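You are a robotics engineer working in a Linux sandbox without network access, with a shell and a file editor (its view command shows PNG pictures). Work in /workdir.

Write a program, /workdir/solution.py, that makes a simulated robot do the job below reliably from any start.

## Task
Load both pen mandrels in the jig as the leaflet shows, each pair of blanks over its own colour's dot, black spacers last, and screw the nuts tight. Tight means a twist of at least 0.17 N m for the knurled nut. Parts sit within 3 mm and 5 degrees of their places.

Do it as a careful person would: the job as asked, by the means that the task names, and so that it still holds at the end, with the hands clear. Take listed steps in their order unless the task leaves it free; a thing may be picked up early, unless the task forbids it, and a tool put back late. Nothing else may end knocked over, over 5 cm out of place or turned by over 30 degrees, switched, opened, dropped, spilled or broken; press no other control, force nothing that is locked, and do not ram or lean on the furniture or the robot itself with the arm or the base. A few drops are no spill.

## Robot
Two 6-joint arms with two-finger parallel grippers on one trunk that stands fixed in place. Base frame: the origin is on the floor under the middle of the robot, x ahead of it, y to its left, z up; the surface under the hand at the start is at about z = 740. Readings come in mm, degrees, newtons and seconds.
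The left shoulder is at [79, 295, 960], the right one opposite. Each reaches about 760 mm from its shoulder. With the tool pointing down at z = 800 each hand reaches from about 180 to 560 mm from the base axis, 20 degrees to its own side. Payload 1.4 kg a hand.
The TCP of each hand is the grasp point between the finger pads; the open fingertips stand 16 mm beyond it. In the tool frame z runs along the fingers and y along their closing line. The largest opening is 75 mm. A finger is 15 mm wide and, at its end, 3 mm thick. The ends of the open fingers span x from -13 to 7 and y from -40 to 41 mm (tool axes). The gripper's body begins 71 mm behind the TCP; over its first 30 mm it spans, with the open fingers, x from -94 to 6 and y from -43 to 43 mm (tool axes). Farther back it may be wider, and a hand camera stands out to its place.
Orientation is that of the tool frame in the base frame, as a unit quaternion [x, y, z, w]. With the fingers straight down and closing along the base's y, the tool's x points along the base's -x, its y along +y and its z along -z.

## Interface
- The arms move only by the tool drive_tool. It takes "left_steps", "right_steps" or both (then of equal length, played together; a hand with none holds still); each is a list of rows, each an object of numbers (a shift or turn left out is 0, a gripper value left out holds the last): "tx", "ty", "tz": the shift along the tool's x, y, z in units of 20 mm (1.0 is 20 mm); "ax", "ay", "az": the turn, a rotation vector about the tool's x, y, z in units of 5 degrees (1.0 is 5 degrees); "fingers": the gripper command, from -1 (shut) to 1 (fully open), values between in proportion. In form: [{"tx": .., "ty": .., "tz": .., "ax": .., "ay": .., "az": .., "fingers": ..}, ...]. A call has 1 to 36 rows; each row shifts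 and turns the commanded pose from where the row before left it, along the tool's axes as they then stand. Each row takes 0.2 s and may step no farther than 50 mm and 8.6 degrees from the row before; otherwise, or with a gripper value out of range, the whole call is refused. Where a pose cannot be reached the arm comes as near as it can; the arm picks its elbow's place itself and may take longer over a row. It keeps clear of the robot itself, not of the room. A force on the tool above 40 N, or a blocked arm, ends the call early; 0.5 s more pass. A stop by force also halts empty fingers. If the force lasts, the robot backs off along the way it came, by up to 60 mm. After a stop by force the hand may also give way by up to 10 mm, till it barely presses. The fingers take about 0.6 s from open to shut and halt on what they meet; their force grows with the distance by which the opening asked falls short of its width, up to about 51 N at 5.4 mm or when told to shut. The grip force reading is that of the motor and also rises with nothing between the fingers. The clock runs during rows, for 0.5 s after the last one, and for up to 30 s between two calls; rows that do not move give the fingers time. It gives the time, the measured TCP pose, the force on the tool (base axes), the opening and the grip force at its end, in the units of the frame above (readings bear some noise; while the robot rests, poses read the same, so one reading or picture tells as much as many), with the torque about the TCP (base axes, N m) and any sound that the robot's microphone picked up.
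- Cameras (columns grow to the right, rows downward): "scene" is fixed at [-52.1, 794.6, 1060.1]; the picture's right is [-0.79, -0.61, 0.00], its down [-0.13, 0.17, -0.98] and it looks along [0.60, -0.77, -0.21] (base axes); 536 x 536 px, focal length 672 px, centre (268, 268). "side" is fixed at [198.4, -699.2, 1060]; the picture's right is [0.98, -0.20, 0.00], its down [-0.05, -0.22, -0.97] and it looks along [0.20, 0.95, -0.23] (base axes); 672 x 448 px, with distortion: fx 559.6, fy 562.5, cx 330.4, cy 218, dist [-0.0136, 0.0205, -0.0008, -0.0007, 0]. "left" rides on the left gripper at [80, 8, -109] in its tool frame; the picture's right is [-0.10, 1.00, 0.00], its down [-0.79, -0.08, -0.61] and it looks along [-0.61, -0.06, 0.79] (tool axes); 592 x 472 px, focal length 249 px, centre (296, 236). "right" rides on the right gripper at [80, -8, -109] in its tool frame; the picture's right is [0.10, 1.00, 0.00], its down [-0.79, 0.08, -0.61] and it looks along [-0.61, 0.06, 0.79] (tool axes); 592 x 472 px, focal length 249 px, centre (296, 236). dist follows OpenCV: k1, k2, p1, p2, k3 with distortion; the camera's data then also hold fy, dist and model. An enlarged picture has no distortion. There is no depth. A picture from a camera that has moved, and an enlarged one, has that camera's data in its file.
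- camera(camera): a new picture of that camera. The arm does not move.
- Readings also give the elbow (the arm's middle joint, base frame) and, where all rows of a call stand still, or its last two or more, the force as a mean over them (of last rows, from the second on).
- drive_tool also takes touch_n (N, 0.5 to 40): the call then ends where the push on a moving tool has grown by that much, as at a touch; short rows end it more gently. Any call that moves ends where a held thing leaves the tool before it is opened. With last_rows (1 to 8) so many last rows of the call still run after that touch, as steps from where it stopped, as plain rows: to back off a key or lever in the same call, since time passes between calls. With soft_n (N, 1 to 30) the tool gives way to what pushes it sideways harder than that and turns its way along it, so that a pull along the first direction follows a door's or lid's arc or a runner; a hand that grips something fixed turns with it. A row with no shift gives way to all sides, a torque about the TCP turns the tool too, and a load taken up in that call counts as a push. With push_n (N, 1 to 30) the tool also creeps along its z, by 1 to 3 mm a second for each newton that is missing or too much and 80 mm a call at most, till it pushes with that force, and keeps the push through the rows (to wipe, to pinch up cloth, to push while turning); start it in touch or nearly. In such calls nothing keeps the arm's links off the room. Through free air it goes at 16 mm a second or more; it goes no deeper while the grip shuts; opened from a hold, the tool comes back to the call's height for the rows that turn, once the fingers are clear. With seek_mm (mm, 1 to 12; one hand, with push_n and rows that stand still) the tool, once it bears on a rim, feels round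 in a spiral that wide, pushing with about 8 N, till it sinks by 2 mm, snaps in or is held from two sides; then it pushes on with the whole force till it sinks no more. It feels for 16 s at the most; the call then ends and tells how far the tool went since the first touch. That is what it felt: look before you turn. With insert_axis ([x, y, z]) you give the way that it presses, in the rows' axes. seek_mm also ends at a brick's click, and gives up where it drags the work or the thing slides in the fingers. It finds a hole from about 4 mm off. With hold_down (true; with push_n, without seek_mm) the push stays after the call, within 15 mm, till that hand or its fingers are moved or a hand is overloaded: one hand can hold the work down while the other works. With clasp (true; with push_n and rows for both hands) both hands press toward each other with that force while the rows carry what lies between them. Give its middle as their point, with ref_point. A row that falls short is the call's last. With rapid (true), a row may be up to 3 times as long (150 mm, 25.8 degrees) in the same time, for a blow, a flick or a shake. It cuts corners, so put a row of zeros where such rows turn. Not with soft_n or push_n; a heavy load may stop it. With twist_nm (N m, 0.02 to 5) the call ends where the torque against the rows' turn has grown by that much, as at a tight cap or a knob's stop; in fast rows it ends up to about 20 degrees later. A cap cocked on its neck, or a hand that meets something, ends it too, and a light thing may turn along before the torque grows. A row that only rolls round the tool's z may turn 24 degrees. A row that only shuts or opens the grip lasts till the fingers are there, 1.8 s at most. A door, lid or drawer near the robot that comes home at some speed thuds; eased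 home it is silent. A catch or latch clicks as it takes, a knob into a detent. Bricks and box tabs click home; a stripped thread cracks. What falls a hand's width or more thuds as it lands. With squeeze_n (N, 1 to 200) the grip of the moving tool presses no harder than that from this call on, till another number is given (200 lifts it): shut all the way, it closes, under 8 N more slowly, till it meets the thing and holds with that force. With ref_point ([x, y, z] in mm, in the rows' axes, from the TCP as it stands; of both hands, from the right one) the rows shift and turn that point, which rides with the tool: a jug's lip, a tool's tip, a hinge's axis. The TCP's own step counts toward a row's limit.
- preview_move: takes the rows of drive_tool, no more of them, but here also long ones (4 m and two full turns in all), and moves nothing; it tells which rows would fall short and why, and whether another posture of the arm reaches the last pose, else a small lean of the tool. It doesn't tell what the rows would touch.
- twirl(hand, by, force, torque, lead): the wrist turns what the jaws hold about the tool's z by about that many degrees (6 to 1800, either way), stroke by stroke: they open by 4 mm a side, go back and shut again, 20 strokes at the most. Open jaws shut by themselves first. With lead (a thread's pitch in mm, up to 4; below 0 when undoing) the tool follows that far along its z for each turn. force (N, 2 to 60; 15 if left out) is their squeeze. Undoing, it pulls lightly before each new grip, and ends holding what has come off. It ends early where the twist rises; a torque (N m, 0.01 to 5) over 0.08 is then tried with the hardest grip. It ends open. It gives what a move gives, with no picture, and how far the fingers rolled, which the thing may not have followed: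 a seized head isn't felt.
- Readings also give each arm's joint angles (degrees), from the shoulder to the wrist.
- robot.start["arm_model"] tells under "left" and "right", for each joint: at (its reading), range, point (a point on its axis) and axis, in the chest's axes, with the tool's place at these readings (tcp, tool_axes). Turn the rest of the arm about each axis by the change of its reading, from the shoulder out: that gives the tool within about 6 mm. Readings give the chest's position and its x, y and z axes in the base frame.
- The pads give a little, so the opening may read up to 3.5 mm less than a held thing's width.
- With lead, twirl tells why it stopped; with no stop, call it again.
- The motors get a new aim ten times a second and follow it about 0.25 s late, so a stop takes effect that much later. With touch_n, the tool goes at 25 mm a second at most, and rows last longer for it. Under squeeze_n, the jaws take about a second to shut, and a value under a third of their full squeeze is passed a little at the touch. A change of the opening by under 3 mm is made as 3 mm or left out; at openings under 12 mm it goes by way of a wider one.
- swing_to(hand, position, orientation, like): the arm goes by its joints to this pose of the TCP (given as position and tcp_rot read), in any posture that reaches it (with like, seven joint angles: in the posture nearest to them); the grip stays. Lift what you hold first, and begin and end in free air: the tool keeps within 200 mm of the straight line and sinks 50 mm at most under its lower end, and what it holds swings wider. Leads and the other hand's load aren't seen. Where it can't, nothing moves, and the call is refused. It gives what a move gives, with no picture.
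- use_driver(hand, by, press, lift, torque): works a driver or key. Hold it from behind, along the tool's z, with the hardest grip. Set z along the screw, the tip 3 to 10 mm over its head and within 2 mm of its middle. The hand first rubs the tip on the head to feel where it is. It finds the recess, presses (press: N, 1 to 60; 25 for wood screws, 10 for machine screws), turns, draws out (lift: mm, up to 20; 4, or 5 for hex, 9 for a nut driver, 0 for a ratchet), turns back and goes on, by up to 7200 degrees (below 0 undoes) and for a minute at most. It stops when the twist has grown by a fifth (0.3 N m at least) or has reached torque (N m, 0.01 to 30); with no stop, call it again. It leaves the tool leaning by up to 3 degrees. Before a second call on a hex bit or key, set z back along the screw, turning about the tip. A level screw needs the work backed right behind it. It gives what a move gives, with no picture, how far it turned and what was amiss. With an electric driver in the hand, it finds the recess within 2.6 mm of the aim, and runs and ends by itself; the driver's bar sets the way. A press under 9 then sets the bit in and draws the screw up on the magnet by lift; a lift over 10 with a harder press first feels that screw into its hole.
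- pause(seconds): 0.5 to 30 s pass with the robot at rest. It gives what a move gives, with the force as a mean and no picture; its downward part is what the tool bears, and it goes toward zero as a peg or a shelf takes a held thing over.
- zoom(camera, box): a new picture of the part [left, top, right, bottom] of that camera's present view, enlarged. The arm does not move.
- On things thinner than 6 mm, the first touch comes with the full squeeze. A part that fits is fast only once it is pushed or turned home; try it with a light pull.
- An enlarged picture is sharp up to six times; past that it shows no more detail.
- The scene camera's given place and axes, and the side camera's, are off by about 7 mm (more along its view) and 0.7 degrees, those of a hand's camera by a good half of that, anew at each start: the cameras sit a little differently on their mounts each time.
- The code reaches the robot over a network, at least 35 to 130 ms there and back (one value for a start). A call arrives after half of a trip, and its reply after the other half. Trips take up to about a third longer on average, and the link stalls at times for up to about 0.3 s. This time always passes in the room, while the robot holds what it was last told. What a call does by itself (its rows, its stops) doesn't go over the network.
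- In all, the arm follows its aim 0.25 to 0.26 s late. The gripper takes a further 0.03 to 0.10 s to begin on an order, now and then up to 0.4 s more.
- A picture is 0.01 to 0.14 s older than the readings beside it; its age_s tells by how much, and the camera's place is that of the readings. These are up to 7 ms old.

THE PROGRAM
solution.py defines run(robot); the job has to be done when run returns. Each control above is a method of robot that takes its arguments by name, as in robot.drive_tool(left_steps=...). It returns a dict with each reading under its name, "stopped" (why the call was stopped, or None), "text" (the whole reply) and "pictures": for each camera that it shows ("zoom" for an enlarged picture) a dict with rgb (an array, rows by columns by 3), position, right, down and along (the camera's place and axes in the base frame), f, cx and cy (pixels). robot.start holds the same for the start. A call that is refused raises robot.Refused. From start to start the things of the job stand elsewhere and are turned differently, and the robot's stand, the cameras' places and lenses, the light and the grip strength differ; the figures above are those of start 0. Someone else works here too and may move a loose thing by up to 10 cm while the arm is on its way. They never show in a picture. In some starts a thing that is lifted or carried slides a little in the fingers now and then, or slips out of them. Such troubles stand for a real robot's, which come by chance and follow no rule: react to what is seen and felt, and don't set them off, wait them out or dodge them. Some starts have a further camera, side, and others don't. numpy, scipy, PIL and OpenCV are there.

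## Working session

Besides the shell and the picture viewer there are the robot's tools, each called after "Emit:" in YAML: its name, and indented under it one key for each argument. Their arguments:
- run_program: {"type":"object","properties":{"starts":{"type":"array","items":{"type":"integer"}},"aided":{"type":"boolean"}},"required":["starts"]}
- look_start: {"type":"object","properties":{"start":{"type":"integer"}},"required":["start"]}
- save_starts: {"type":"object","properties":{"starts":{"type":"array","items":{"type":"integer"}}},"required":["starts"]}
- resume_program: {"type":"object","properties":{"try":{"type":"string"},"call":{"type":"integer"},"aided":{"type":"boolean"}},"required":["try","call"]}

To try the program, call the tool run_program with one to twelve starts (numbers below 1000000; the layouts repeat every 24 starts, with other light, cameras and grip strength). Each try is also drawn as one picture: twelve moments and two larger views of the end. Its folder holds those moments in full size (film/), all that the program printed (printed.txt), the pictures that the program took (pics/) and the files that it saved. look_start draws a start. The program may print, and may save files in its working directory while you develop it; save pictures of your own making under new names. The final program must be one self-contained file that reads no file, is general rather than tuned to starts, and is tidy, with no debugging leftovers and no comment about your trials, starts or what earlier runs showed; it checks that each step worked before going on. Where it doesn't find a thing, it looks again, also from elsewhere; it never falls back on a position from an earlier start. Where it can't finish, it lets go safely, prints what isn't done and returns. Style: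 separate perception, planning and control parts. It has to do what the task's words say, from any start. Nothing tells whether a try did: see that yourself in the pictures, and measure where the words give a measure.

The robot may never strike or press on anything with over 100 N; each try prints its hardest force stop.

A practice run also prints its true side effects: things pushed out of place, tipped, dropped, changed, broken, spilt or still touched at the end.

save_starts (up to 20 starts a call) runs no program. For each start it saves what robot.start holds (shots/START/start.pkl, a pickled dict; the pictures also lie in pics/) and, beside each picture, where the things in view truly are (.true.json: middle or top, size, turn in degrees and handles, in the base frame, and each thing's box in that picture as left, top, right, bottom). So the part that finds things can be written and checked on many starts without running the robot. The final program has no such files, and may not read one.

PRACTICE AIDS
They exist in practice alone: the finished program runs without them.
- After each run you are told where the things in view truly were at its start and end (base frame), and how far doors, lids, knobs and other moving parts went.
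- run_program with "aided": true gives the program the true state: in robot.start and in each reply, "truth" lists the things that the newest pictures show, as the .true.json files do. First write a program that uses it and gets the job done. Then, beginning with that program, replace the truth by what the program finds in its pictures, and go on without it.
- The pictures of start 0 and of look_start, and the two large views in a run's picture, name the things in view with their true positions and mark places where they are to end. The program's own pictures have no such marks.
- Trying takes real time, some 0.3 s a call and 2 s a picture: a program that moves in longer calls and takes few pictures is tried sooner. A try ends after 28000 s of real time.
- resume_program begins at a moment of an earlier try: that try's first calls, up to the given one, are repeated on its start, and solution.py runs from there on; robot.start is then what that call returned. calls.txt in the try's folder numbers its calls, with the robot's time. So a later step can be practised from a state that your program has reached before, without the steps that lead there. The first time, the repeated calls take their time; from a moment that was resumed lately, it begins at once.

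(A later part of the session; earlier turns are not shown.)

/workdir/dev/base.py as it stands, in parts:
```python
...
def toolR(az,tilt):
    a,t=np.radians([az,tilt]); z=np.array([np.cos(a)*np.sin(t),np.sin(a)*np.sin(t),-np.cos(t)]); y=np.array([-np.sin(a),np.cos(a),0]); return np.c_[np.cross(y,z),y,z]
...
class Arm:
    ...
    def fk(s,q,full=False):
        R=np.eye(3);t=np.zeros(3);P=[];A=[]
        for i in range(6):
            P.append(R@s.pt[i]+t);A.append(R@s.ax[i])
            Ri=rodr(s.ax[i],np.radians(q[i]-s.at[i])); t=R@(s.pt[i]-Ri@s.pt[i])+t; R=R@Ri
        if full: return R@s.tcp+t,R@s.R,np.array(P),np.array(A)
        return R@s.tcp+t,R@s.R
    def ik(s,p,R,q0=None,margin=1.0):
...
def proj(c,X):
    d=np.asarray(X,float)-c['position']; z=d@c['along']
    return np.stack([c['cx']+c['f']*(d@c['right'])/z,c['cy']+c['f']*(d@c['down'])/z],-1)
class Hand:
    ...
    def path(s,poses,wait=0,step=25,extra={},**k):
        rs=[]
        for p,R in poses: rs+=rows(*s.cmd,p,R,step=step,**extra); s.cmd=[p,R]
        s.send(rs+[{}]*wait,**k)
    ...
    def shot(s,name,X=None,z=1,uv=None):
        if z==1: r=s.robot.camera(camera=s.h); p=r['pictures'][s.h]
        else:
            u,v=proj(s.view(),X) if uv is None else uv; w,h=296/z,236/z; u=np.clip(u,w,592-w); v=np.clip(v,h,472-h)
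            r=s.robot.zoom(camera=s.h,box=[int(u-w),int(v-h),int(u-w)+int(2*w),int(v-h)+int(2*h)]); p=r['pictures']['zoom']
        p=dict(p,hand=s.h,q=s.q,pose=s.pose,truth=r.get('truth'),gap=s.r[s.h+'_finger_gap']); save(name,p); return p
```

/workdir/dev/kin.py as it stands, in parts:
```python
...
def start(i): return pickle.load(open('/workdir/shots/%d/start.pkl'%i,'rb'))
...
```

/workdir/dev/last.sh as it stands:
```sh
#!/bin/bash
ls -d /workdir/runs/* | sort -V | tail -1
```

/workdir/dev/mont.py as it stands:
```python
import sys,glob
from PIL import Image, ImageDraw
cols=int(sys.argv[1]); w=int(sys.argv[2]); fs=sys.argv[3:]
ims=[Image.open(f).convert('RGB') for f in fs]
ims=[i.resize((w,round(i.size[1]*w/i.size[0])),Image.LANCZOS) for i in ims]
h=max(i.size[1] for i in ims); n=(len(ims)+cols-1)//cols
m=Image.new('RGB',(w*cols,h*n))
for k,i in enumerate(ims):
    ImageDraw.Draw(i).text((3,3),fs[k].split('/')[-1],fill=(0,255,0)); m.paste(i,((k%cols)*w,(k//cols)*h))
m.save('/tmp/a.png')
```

```bash
cd $(/workdir/dev/last.sh); cat printed.txt; python3 ../../dev/mont.py 3 592 tip2.png tip3.png col2.png blank.png brass.png jig1.png jig2.png nut.png spacer.png;  cp /tmp/a.png /tmp/b.png; python3 ../../dev/mont.py 3 592 steel.png tip1.png side1.png side2.png side3.png
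```

```text
(no output)
```

View /tmp/b.png

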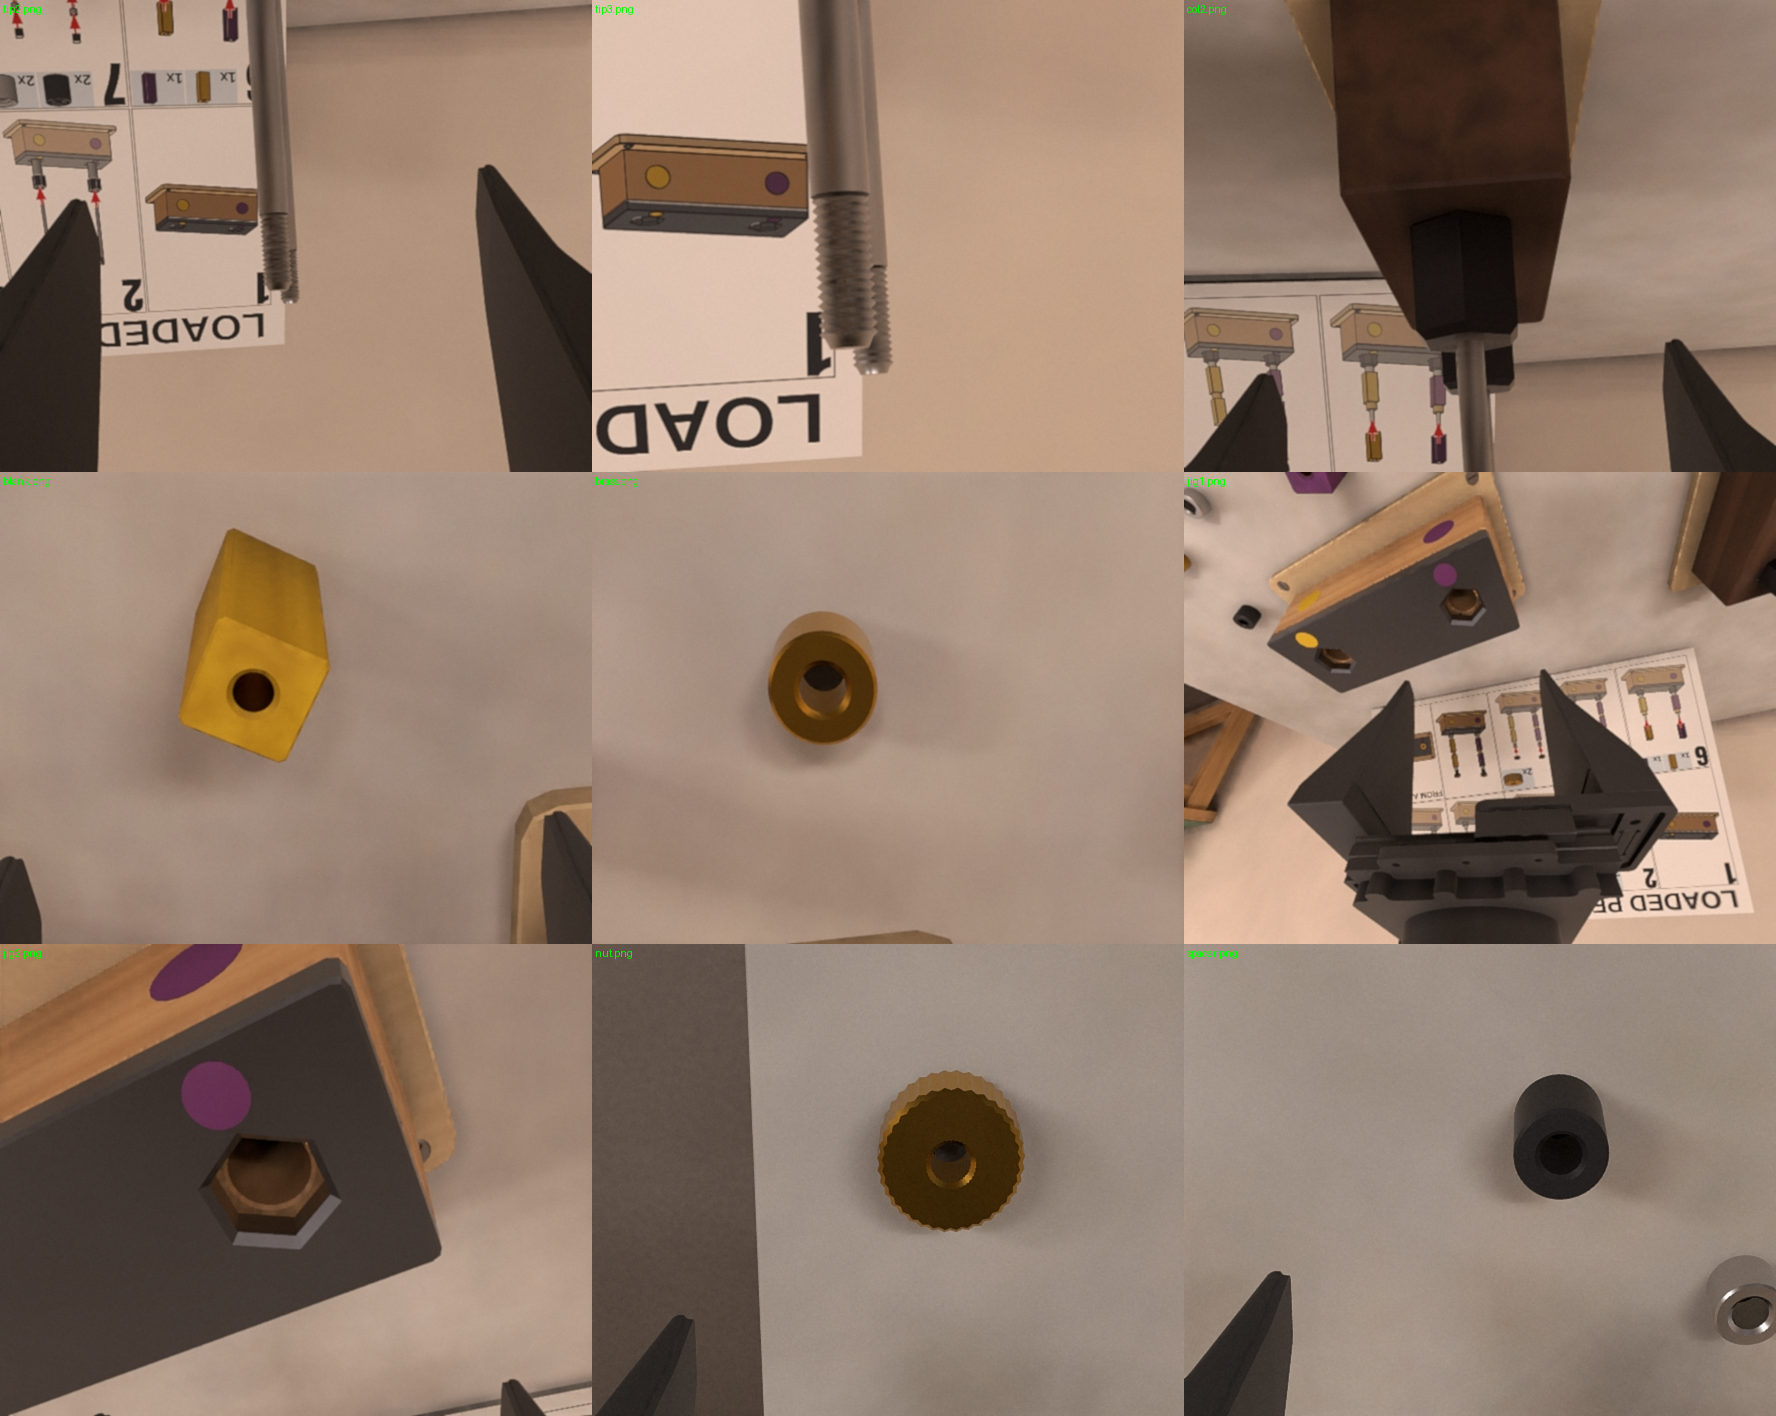

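View /tmp/a.png

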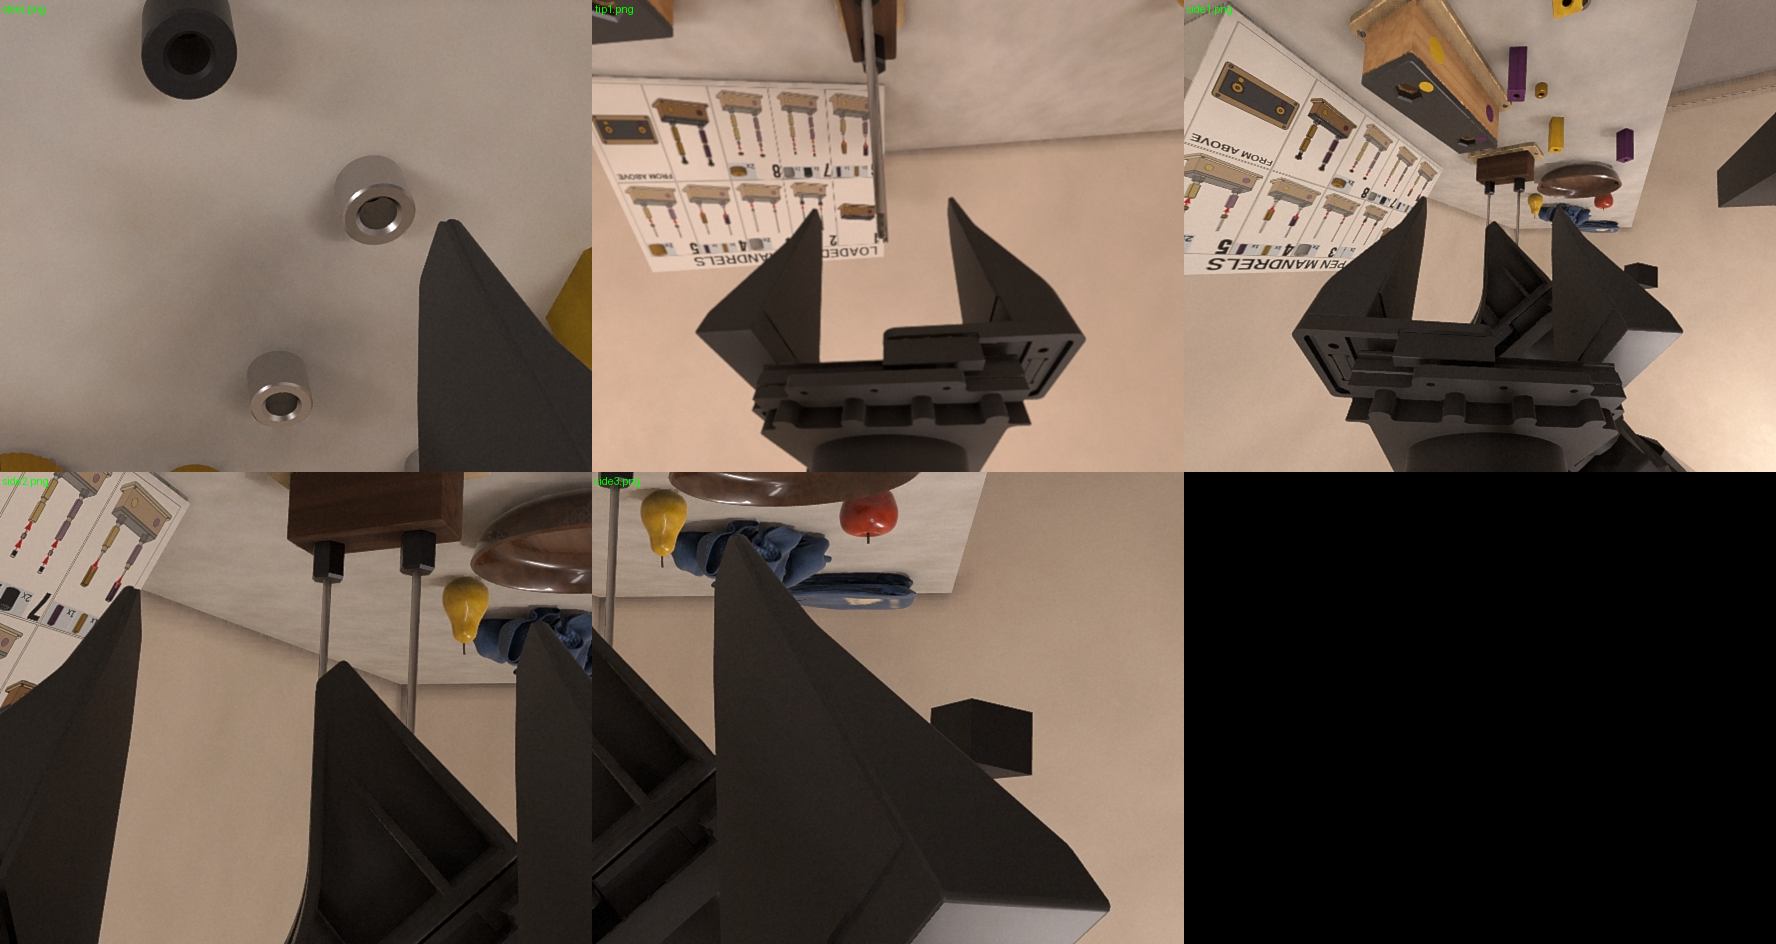

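```bash
cd $(/workdir/dev/last.sh); python3 -c "
import pickle
d=pickle.load(open('jig1.pkl','rb')); print(d['truth'][:3], len(d['truth']))
d=pickle.load(open('steel.pkl','rb')); print(d['truth'][:3], len(d['truth']))
"; ls pics | head -30; cat /workdir/shots/0/pics/000_left.true.json | cut -c1-900; python3 -c "import torch" ; python3 -c "import matplotlib"; python3 -c "import numba"; python3 -c "import sklearn"; which gcc g++
```

```text
[{'name': 'pen mandrel', 'centre': [486.0, 350.0, 871.0], 'size': [22.0, 25.0, 239.0], 'yaw': -90.0, 'tilt': 0, 'foot_top_z': [751.0, 990.0]}, {'name': 'steel bushing', 'centre': [390.0, 17.0, 745.0], 'size': [13.0, 13.0, 11.0], 'yaw': -148.0, 'tilt': 0, 'foot_top_z': [740.0, 751.0]}, {'name': 'purple pen blank', 'centre': [404.0, 116.0, 765.0], 'size': [19.0, 19.0, 50.0], 'yaw': -113.0, 'tilt': 0, 'foot_top_z': [740.0, 790.0]}] 16
[{'name': 'pen mandrel', 'centre': [486.0, 350.0, 871.0], 'size': [22.0, 25.0, 239.0], 'yaw': -90.0, 'tilt': 0, 'foot_top_z': [751.0, 990.0]}, {'name': 'steel bushing', 'centre': [390.0, 17.0, 745.0], 'size': [13.0, 13.0, 11.0], 'yaw': -148.0, 'tilt': 0, 'foot_top_z': [740.0, 751.0]}, {'name': 'purple pen blank', 'centre': [404.0, 116.0, 765.0], 'size': [19.0, 19.0, 50.0], 'yaw': -113.0, 'tilt': 0, 'foot_top_z': [740.0, 790.0]}] 16
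000_left.json
000_left.png
000_right.json
000_right.png
000_scene.json
000_scene.png
000_side.json
000_side.png
003_left.json
003_left.png
004_zoom.json
004_zoom.png
005_zoom.json
005_zoom.png
009_zoom.json
009_zoom.png
013_zoom.json
013_zoom.png
015_zoom.json
015_zoom.png
019_left.json
019_left.png
020_zoom.json
020_zoom.png
024_zoom.json
024_zoom.png
027_zoom.json
027_zoom.png
028_zoom.json
028_zoom.png
{"time_s": 0.0, "things": [{"name": "pen mandrel", "centre": [486.0, 350.0, 871.0], "size": [22.0, 25.0, 239.0], "yaw": -90.0, "tilt": 0, "foot_top_z": [751.0, 990.0]}, {"name": "steel bushing", "centre": [390.0, 17.0, 745.0], "size": [13.0, 13.0, 11.0], "yaw": -148.0, "tilt": 0, "foot_top_z": [740.0, 751.0], "box": [139, 177, 152, 188]}, {"name": "purple pen blank", "centre": [404.0, 116.0, 765.0], "size": [19.0, 19.0, 50.0], "yaw": -113.0, "tilt": 0, "foot_top_z": [740.0, 790.0], "box": [201, 175, 223, 206]}, {"name": "brass bushing", "centre": [403.0, -38.0, 746.0], "size": [16.0, 16.0, 12.0], "yaw": -87.0, "tilt": 0, "foot_top_z": [740.0, 752.0], "box": [106, 188, 122, 201]}, {"name": "purple pen blank", "centre": [300.0, 341.0, 765.0], "size": [19.0, 19.0, 50.0], "yaw": -142.0, "tilt": 0, "foot_top_z": [740.0, 790.0], "box": [363, 71, 399, 104]}, {"name": "steel bushing", "centre": Traceback (most recent call last):
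  File "<string>", line 1, in <module>
    import torch
ModuleNotFoundError: No module named 'torch'
Traceback (most recent call last):
  File "<string>", line 1, in <module>
    import matplotlib
ModuleNotFoundError: No module named 'matplotlib'
Traceback (most recent call last):
  File "<string>", line 1, in <module>
    import numba
ModuleNotFoundError: No module named 'numba'
Traceback (most recent call last):
  File "<string>", line 1, in <module>
    import sklearn
ModuleNotFoundError: No module named 'sklearn'
which: no gcc in (/usr/local/sbin:/usr/local/bin:/usr/sbin:/usr/bin:/sbin:/bin)
which: no g++ in (/usr/local/sbin:/usr/local/bin:/usr/sbin:/usr/bin:/sbin:/bin)
```

```bash
cd /workdir; cat >> dev/base.py <<'E'
GP=np.array([[x,y,z] for x,y,z in [(0,40,16),(0,-40,16),(6,68,-59),(6,-68,-59),(-80,68,-65),(-80,-68,-65),(-40,50,-25),(-40,-50,-25),(0,50,-25),(0,-50,-25),(-94,0,-80),(6,0,-80),(-43,0,-71),(80,0,-109),(40,0,-120),(-43,0,-130),(-43,0,-180),(-43,0,-240)]],float)
def clear(A,q,truth,m=45):
    p,R=A.fk(q); X=p+GP@R.T
    if X[:,2].min()<840: return False
    for t in truth:
        if 'mandrel' in t['name']:
            c=t['centre']; d=np.hypot(np.hypot(X[:,0]-c[0],X[:,1]-c[1]),np.maximum(0,X[:,2]-990))
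            if d.min()<m: return False
    if np.hypot(X[:,0],X[:,1]).min()<200 or X[:,0].min()<150: return False
    return True
def jgo(H,q,wait=3):
    q0=H.A.ik(*H.cmd,H.q)[0]; n=int(np.abs(q-q0).max()/4)+1
    H.path([H.A.fk(q0+(q-q0)*(i+1)/n) for i in range(n)],wait,step=40)
def jclear(H,q,truth):
    return all(clear(H.A,H.q+(q-H.q)*t,truth,45 if t>.2 else 25) for t in np.linspace(0.1,1,12))
E
cat dev/base.py > solution.py; cat >> solution.py <<'E'
def run(robot):
    L,R=Hand(robot,'left'),Hand(robot,'right'); truth=robot.start['truth']; rng=np.random.default_rng(1)
    P=np.array([t['centre'] for t in truth if 'mandrel' not in t['name']]); M=np.array([t['centre'] for t in truth if 'mandrel' in t['name']])
    def park(H):
        s=1 if H.h=='left' else -1
        for z,y in ((1030,480),(1010,520)):
            q=H.A.ik(np.array([270,s*y,z]),toolR(s*40,15),H.q)[0]
            if jclear(H,q,truth): jgo(H,q); return
        print('no park')
    park(R)
    for H,s in ((L,1),(R,-1)):
        n=0
        for it in range(4000):
            a=rng.uniform(-60,15)*s+(-45 if M[0,1]<0 else 0); r=rng.uniform(280,560); p=np.array([60+r*np.cos(np.radians(a)),s*300+r*np.sin(np.radians(a)),rng.uniform(860,1040)])
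            Rt=toolR(a+rng.uniform(-70,70),rng.uniform(0,50))
            if p[0]>M[:,0].mean()+20: continue
            C=Rt@H.cam[1]; c=dict(position=p+Rt@H.cam[0],right=C[:,0],down=C[:,1],along=C[:,2],f=H.f,cx=296,cy=236)
            uv=proj(c,P); ok=((P-c['position'])@c['along']>50)&(uv[:,0]>20)&(uv[:,0]<570)&(uv[:,1]>20)&(uv[:,1]<200)
            if ok.sum()<7: continue
            q,e=H.A.ik(p,Rt,None,5)
            if e>.1 or not jclear(H,q,truth): continue
            jgo(H,q)
            if H.r['stopped']: return
            H.shot('%s%02d_0'%(H.h,n))
            for k,u in enumerate((148,444)): H.shot('%s%02d_%d'%(H.h,n,k+1),uv=(u,118),z=2)
            n+=1
            if n==22: break
        print(H.h,n); park(H)
E
```

```text
(no output)
```

Emit:
run_program:
  starts: [0,3,17,14]
  aided: true

```text
start 0: the program ran to its end; ended at 235 s after 180 calls; force stops 0; side effects: none; picture: runs/009_start0/film.png
truly, at the start (base frame, mm): pen mandrel middle [486.0, 350.0, 871.0], turned -90.0 degrees; steel bushing middle [390.0, 17.0, 745.0], turned -148.0 degrees; purple pen blank middle [404.0, 116.0, 765.0], turned -113.0 degrees; brass bushing middle [403.0, -38.0, 746.0], turned -87.0 degrees; purple pen blank middle [300.0, 341.0, 765.0], turned -142.0 degrees; steel bushing middle [318.0, -14.0, 745.0], turned 45.0 degrees; black spacer middle [289.0, -52.0, 748.0], turned -99.0 degrees; pen mandrel middle [554.0, 350.0, 871.0], turned -90.0 degrees; steel bushing middle [366.0, -24.0, 745.0], turned 74.0 degrees; yellow pen blank middle [395.0, 262.0, 765.0], turned 150.0 degrees; brass bushing middle [395.0, 177.0, 746.0], turned -77.0 degrees; yellow pen blank middle [338.0, 39.0, 765.0], turned -7.0 degrees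; steel bushing middle [334.0, 80.0, 745.0], turned -108.0 degrees; black spacer middle [454.0, -39.0, 748.0], turned -95.0 degrees; knurled nut middle [298.0, -175.0, 745.0], turned 119.0 degrees; knurled nut middle [407.0, -80.0, 745.0], turned -141.0 degrees
truly, at the end (base frame, mm): pen mandrel middle [486.0, 350.0, 871.0], turned -90.0 degrees; steel bushing middle [390.0, 17.0, 745.0], turned -148.0 degrees; purple pen blank middle [404.0, 116.0, 765.0], turned -113.0 degrees; brass bushing middle [403.0, -38.0, 746.0], turned -87.0 degrees; purple pen blank middle [300.0, 341.0, 765.0], turned -142.0 degrees; steel bushing middle [318.0, -14.0, 745.0], turned 45.0 degrees; black spacer middle [289.0, -52.0, 748.0], turned -99.0 degrees; pen mandrel middle [554.0, 350.0, 871.0], turned -90.0 degrees; steel bushing middle [366.0, -24.0, 745.0], turned 74.0 degrees; yellow pen blank middle [395.0, 262.0, 765.0], turned 150.0 degrees; brass bushing middle [395.0, 177.0, 746.0], turned -77.0 degrees; yellow pen blank middle [338.0, 39.0, 765.0], turned -7.0 degrees; steel bushing middle [334.0, 80.0, 745.0], turned -108.0 degrees; black spacer middle [454.0, -39.0, 748.0], turned -95.0 degrees; knurled nut middle [298.0, -175.0, 745.0], turned 119.0 degrees; knurled nut middle [407.0, -80.0, 745.0], turned -141.0 degrees
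left 22
right 22

start 3: the program ran to its end; ended at 224 s after 179 calls; force stops 0; side effects: none; picture: runs/009_start3/film.png
truly, at the start (base frame, mm): pen mandrel middle [486.0, 200.0, 871.0], turned -90.0 degrees; steel bushing middle [608.0, -274.0, 745.0], turned 39.0 degrees; purple pen blank middle [623.0, 215.0, 765.0], turned -19.0 degrees; brass bushing middle [594.0, 17.0, 746.0], turned -144.0 degrees; purple pen blank middle [522.0, 104.0, 765.0], turned -113.0 degrees; steel bushing middle [398.0, -51.0, 745.0], turned 32.0 degrees; black spacer middle [369.0, -306.0, 748.0], turned -65.0 degrees; pen mandrel middle [554.0, 200.0, 871.0], turned -90.0 degrees; steel bushing middle [634.0, 51.0, 745.0], turned -38.0 degrees; yellow pen blank middle [390.0, -99.0, 765.0], turned 171.0 degrees; brass bushing middle [276.0, -91.0, 746.0], turned -77.0 degrees; yellow pen blank middle [316.0, 188.0, 765.0], turned 6.0 degrees; steel bushing middle [441.0, -264.0, 745.0], turned 129.0 degrees; black spacer middle [569.0, -230.0, 748.0], turned 178.0 degrees; knurled nut middle [306.0, -233.0, 745.0], turned 23.0 degrees; knurled nut middle [422.0, -214.0, 745.0], turned 133.0 degrees
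truly, at the end (base frame, mm): pen mandrel middle [486.0, 200.0, 871.0], turned -90.0 degrees; steel bushing middle [608.0, -274.0, 745.0], turned 39.0 degrees; purple pen blank middle [623.0, 215.0, 765.0], turned -19.0 degrees; brass bushing middle [594.0, 17.0, 746.0], turned -144.0 degrees; purple pen blank middle [522.0, 104.0, 765.0], turned -113.0 degrees; steel bushing middle [398.0, -51.0, 745.0], turned 32.0 degrees; black spacer middle [369.0, -306.0, 748.0], turned -65.0 degrees; pen mandrel middle [554.0, 200.0, 871.0], turned -90.0 degrees; steel bushing middle [634.0, 51.0, 745.0], turned -38.0 degrees; yellow pen blank middle [390.0, -99.0, 765.0], turned 171.0 degrees; brass bushing middle [276.0, -91.0, 746.0], turned -77.0 degrees; yellow pen blank middle [316.0, 188.0, 765.0], turned 6.0 degrees; steel bushing middle [441.0, -264.0, 745.0], turned 129.0 degrees; black spacer middle [569.0, -230.0, 748.0], turned 178.0 degrees; knurled nut middle [306.0, -233.0, 745.0], turned 23.0 degrees; knurled nut middle [422.0, -214.0, 745.0], turned 133.0 degrees
left 22
right 22

start 17: the program ran to its end; ended at 201 s after 178 calls; force stops 0; side effects: none; picture: runs/009_start17/film.png
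truly, at the start (base frame, mm): pen mandrel middle [436.0, 300.0, 871.0], turned -90.0 degrees; steel bushing middle [371.0, -71.0, 745.0], turned 64.0 degrees; purple pen blank middle [563.0, 195.0, 765.0], turned -90.0 degrees; brass bushing middle [520.0, 212.0, 746.0], turned -11.0 degrees; purple pen blank middle [556.0, 54.0, 765.0], turned -142.0 degrees; steel bushing middle [520.0, 9.0, 745.0], turned 132.0 degrees; black spacer middle [356.0, -224.0, 748.0], turned -135.0 degrees; pen mandrel middle [504.0, 300.0, 871.0], turned -90.0 degrees; steel bushing middle [269.0, 42.0, 745.0], turned 52.0 degrees; yellow pen blank middle [241.0, -35.0, 765.0], turned 137.0 degrees; brass bushing middle [410.0, -165.0, 746.0], turned 155.0 degrees; yellow pen blank middle [353.0, 83.0, 765.0], turned -137.0 degrees; steel bushing middle [469.0, -246.0, 745.0], turned -114.0 degrees; black spacer middle [361.0, -6.0, 748.0], turned 112.0 degrees; knurled nut middle [295.0, -153.0, 745.0], turned -65.0 degrees; knurled nut middle [521.0, -210.0, 745.0], turned -152.0 degrees
truly, at the end (base frame, mm): pen mandrel middle [436.0, 300.0, 871.0], turned -90.0 degrees; steel bushing middle [371.0, -71.0, 745.0], turned 64.0 degrees; purple pen blank middle [563.0, 195.0, 765.0], turned -90.0 degrees; brass bushing middle [520.0, 212.0, 746.0], turned -11.0 degrees; purple pen blank middle [556.0, 54.0, 765.0], turned -142.0 degrees; steel bushing middle [520.0, 9.0, 745.0], turned 132.0 degrees; black spacer middle [356.0, -224.0, 748.0], turned -135.0 degrees; pen mandrel middle [504.0, 300.0, 871.0], turned -90.0 degrees; steel bushing middle [269.0, 42.0, 745.0], turned 52.0 degrees; yellow pen blank middle [241.0, -35.0, 765.0], turned 137.0 degrees; brass bushing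 middle [410.0, -165.0, 746.0], turned 155.0 degrees; yellow pen blank middle [353.0, 83.0, 765.0], turned -137.0 degrees; steel bushing middle [469.0, -246.0, 745.0], turned -114.0 degrees; black spacer middle [361.0, -6.0, 748.0], turned 112.0 degrees; knurled nut middle [295.0, -153.0, 745.0], turned -65.0 degrees; knurled nut middle [521.0, -210.0, 745.0], turned -152.0 degrees
left 22
no park
right 22

start 14: the program ran to its end; ended at 247 s after 180 calls; force stops 0; side effects: none; picture: runs/009_start14/film.png
truly, at the start (base frame, mm): pen mandrel middle [536.0, 300.0, 871.0], turned -90.0 degrees; steel bushing middle [619.0, -21.0, 745.0], turned -111.0 degrees; purple pen blank middle [389.0, 99.0, 765.0], turned -148.0 degrees; brass bushing middle [446.0, 132.0, 746.0], turned -156.0 degrees; purple pen blank middle [634.0, 128.0, 765.0], turned -169.0 degrees; steel bushing middle [449.0, 97.0, 745.0], turned 26.0 degrees; black spacer middle [384.0, -14.0, 748.0], turned -54.0 degrees; pen mandrel middle [604.0, 300.0, 871.0], turned -90.0 degrees; steel bushing middle [728.0, -180.0, 745.0], turned 34.0 degrees; yellow pen blank middle [438.0, 172.0, 765.0], turned -139.0 degrees; brass bushing middle [679.0, 67.0, 746.0], turned 155.0 degrees; yellow pen blank middle [661.0, 186.0, 765.0], turned -139.0 degrees; steel bushing middle [477.0, -166.0, 745.0], turned -174.0 degrees; black spacer middle [449.0, 247.0, 748.0], turned -73.0 degrees; knurled nut middle [360.0, -196.0, 745.0], turned -163.0 degrees; knurled nut middle [439.0, 24.0, 745.0], turned 132.0 degrees
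truly, at the end (base frame, mm): pen mandrel middle [536.0, 300.0, 871.0], turned -90.0 degrees; steel bushing middle [619.0, -21.0, 745.0], turned -111.0 degrees; purple pen blank middle [389.0, 99.0, 765.0], turned -148.0 degrees; brass bushing middle [446.0, 132.0, 746.0], turned -156.0 degrees; purple pen blank middle [634.0, 128.0, 765.0], turned -169.0 degrees; steel bushing middle [449.0, 97.0, 745.0], turned 26.0 degrees; black spacer middle [384.0, -14.0, 748.0], turned -54.0 degrees; pen mandrel middle [604.0, 300.0, 871.0], turned -90.0 degrees; steel bushing middle [728.0, -180.0, 745.0], turned 34.0 degrees; yellow pen blank middle [438.0, 172.0, 765.0], turned -139.0 degrees; brass bushing middle [679.0, 67.0, 746.0], turned 155.0 degrees; yellow pen blank middle [661.0, 186.0, 765.0], turned -139.0 degrees; steel bushing middle [477.0, -166.0, 745.0], turned -174.0 degrees; black spacer middle [449.0, 247.0, 748.0], turned -73.0 degrees; knurled nut middle [360.0, -196.0, 745.0], turned -163.0 degrees; knurled nut middle [439.0, 24.0, 745.0], turned 132.0 degrees
left 22
right 22
```

```bash
cd /workdir/runs; ls; cd 009*; python3 ../../dev/mont.py 4 444 left0[0-3]_[01].png right0[0-3]_[02].png
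```

```text
001_start0
004_start3
005_start0
006_start0
007_start0
008_start0
009_start0
009_start14
009_start17
009_start3bash: cd: too many arguments
python3.13: can't open file '/workdir/runs/../../dev/mont.py': [Errno 2] No such file or directory
```

View /tmp/a.png

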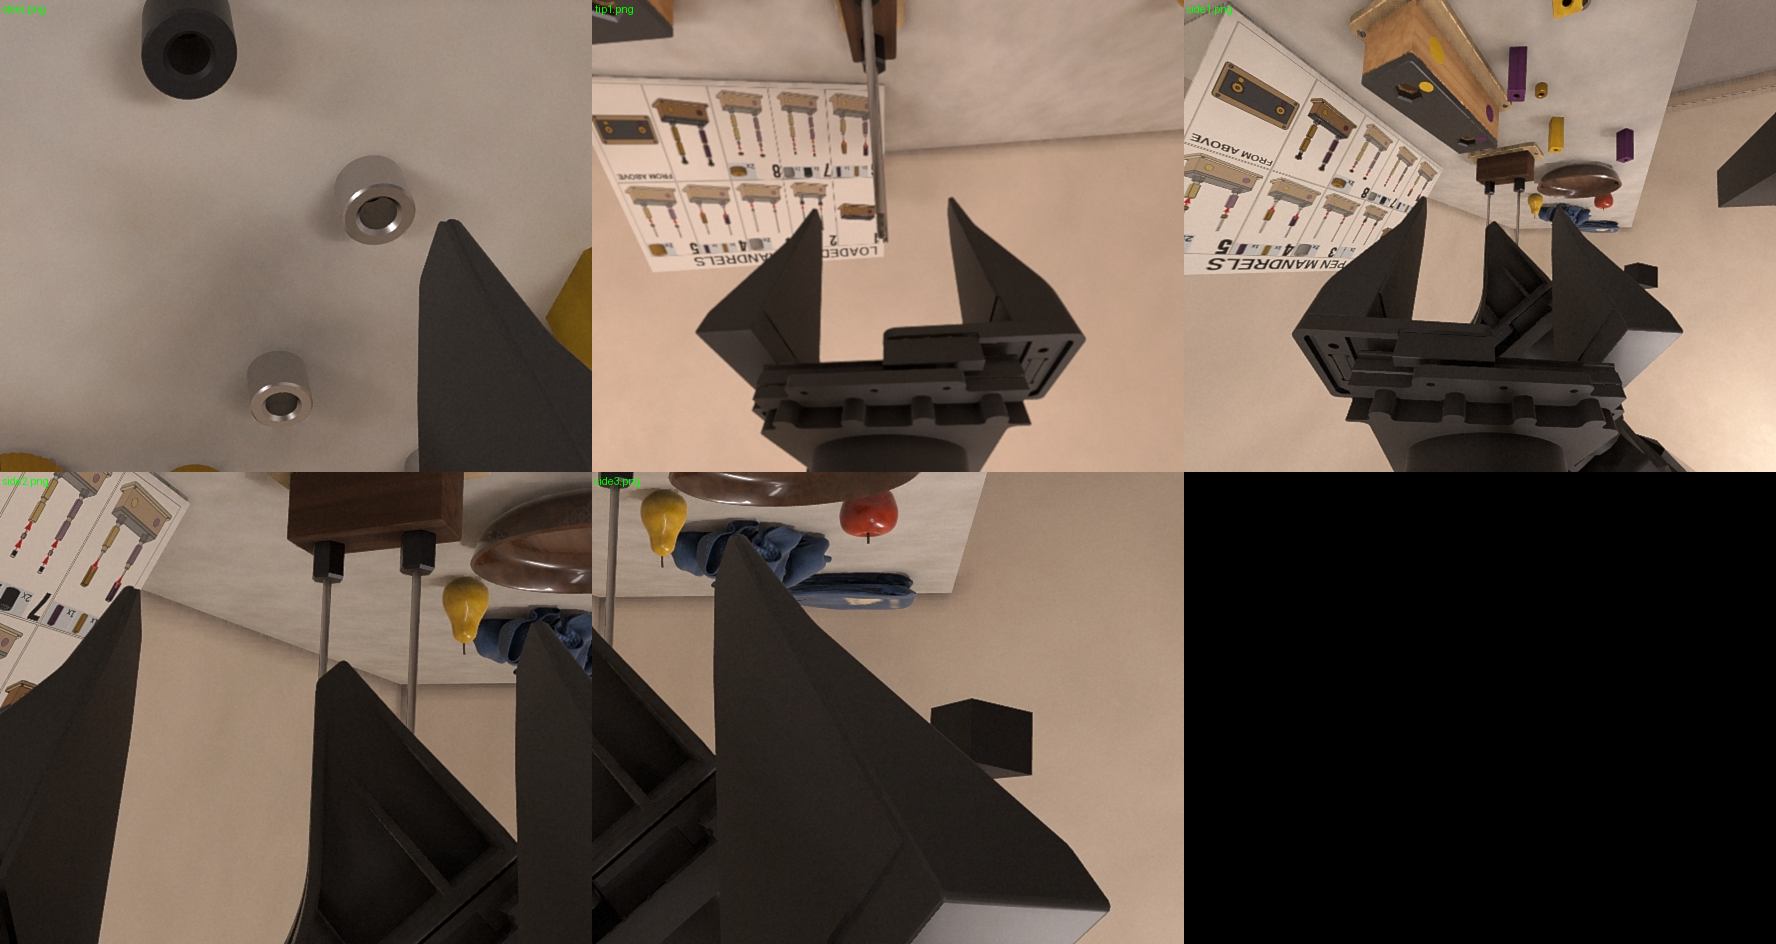

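```bash
cd /workdir; cat > /tmp/r.py <<'E'
import sys; sys.path.insert(0,'dev')
from base import *
import cv2
fs=[]
for st in (0,3,14,17):
  for n in ('left03_0','left03_1','right05_0','right05_2'):
    f='runs/009_start%d/%s'%(st,n); c=pickle.load(open(f+'.pkl','rb')); im=cv2.imread(f+'.png')
    for t in c['truth']:
        u,v=proj(c,t['centre']); cv2.circle(im,(int(u),int(v)),2,(0,255,0),-1)
    cv2.imwrite('/tmp/o_%d_%s.png'%(st,n),im); fs.append('/tmp/o_%d_%s.png'%(st,n))
import os; os.system('python3 dev/mont.py 4 480 '+' '.join(fs))
E
python3 /tmp/r.py
```

```text
(no output)
```

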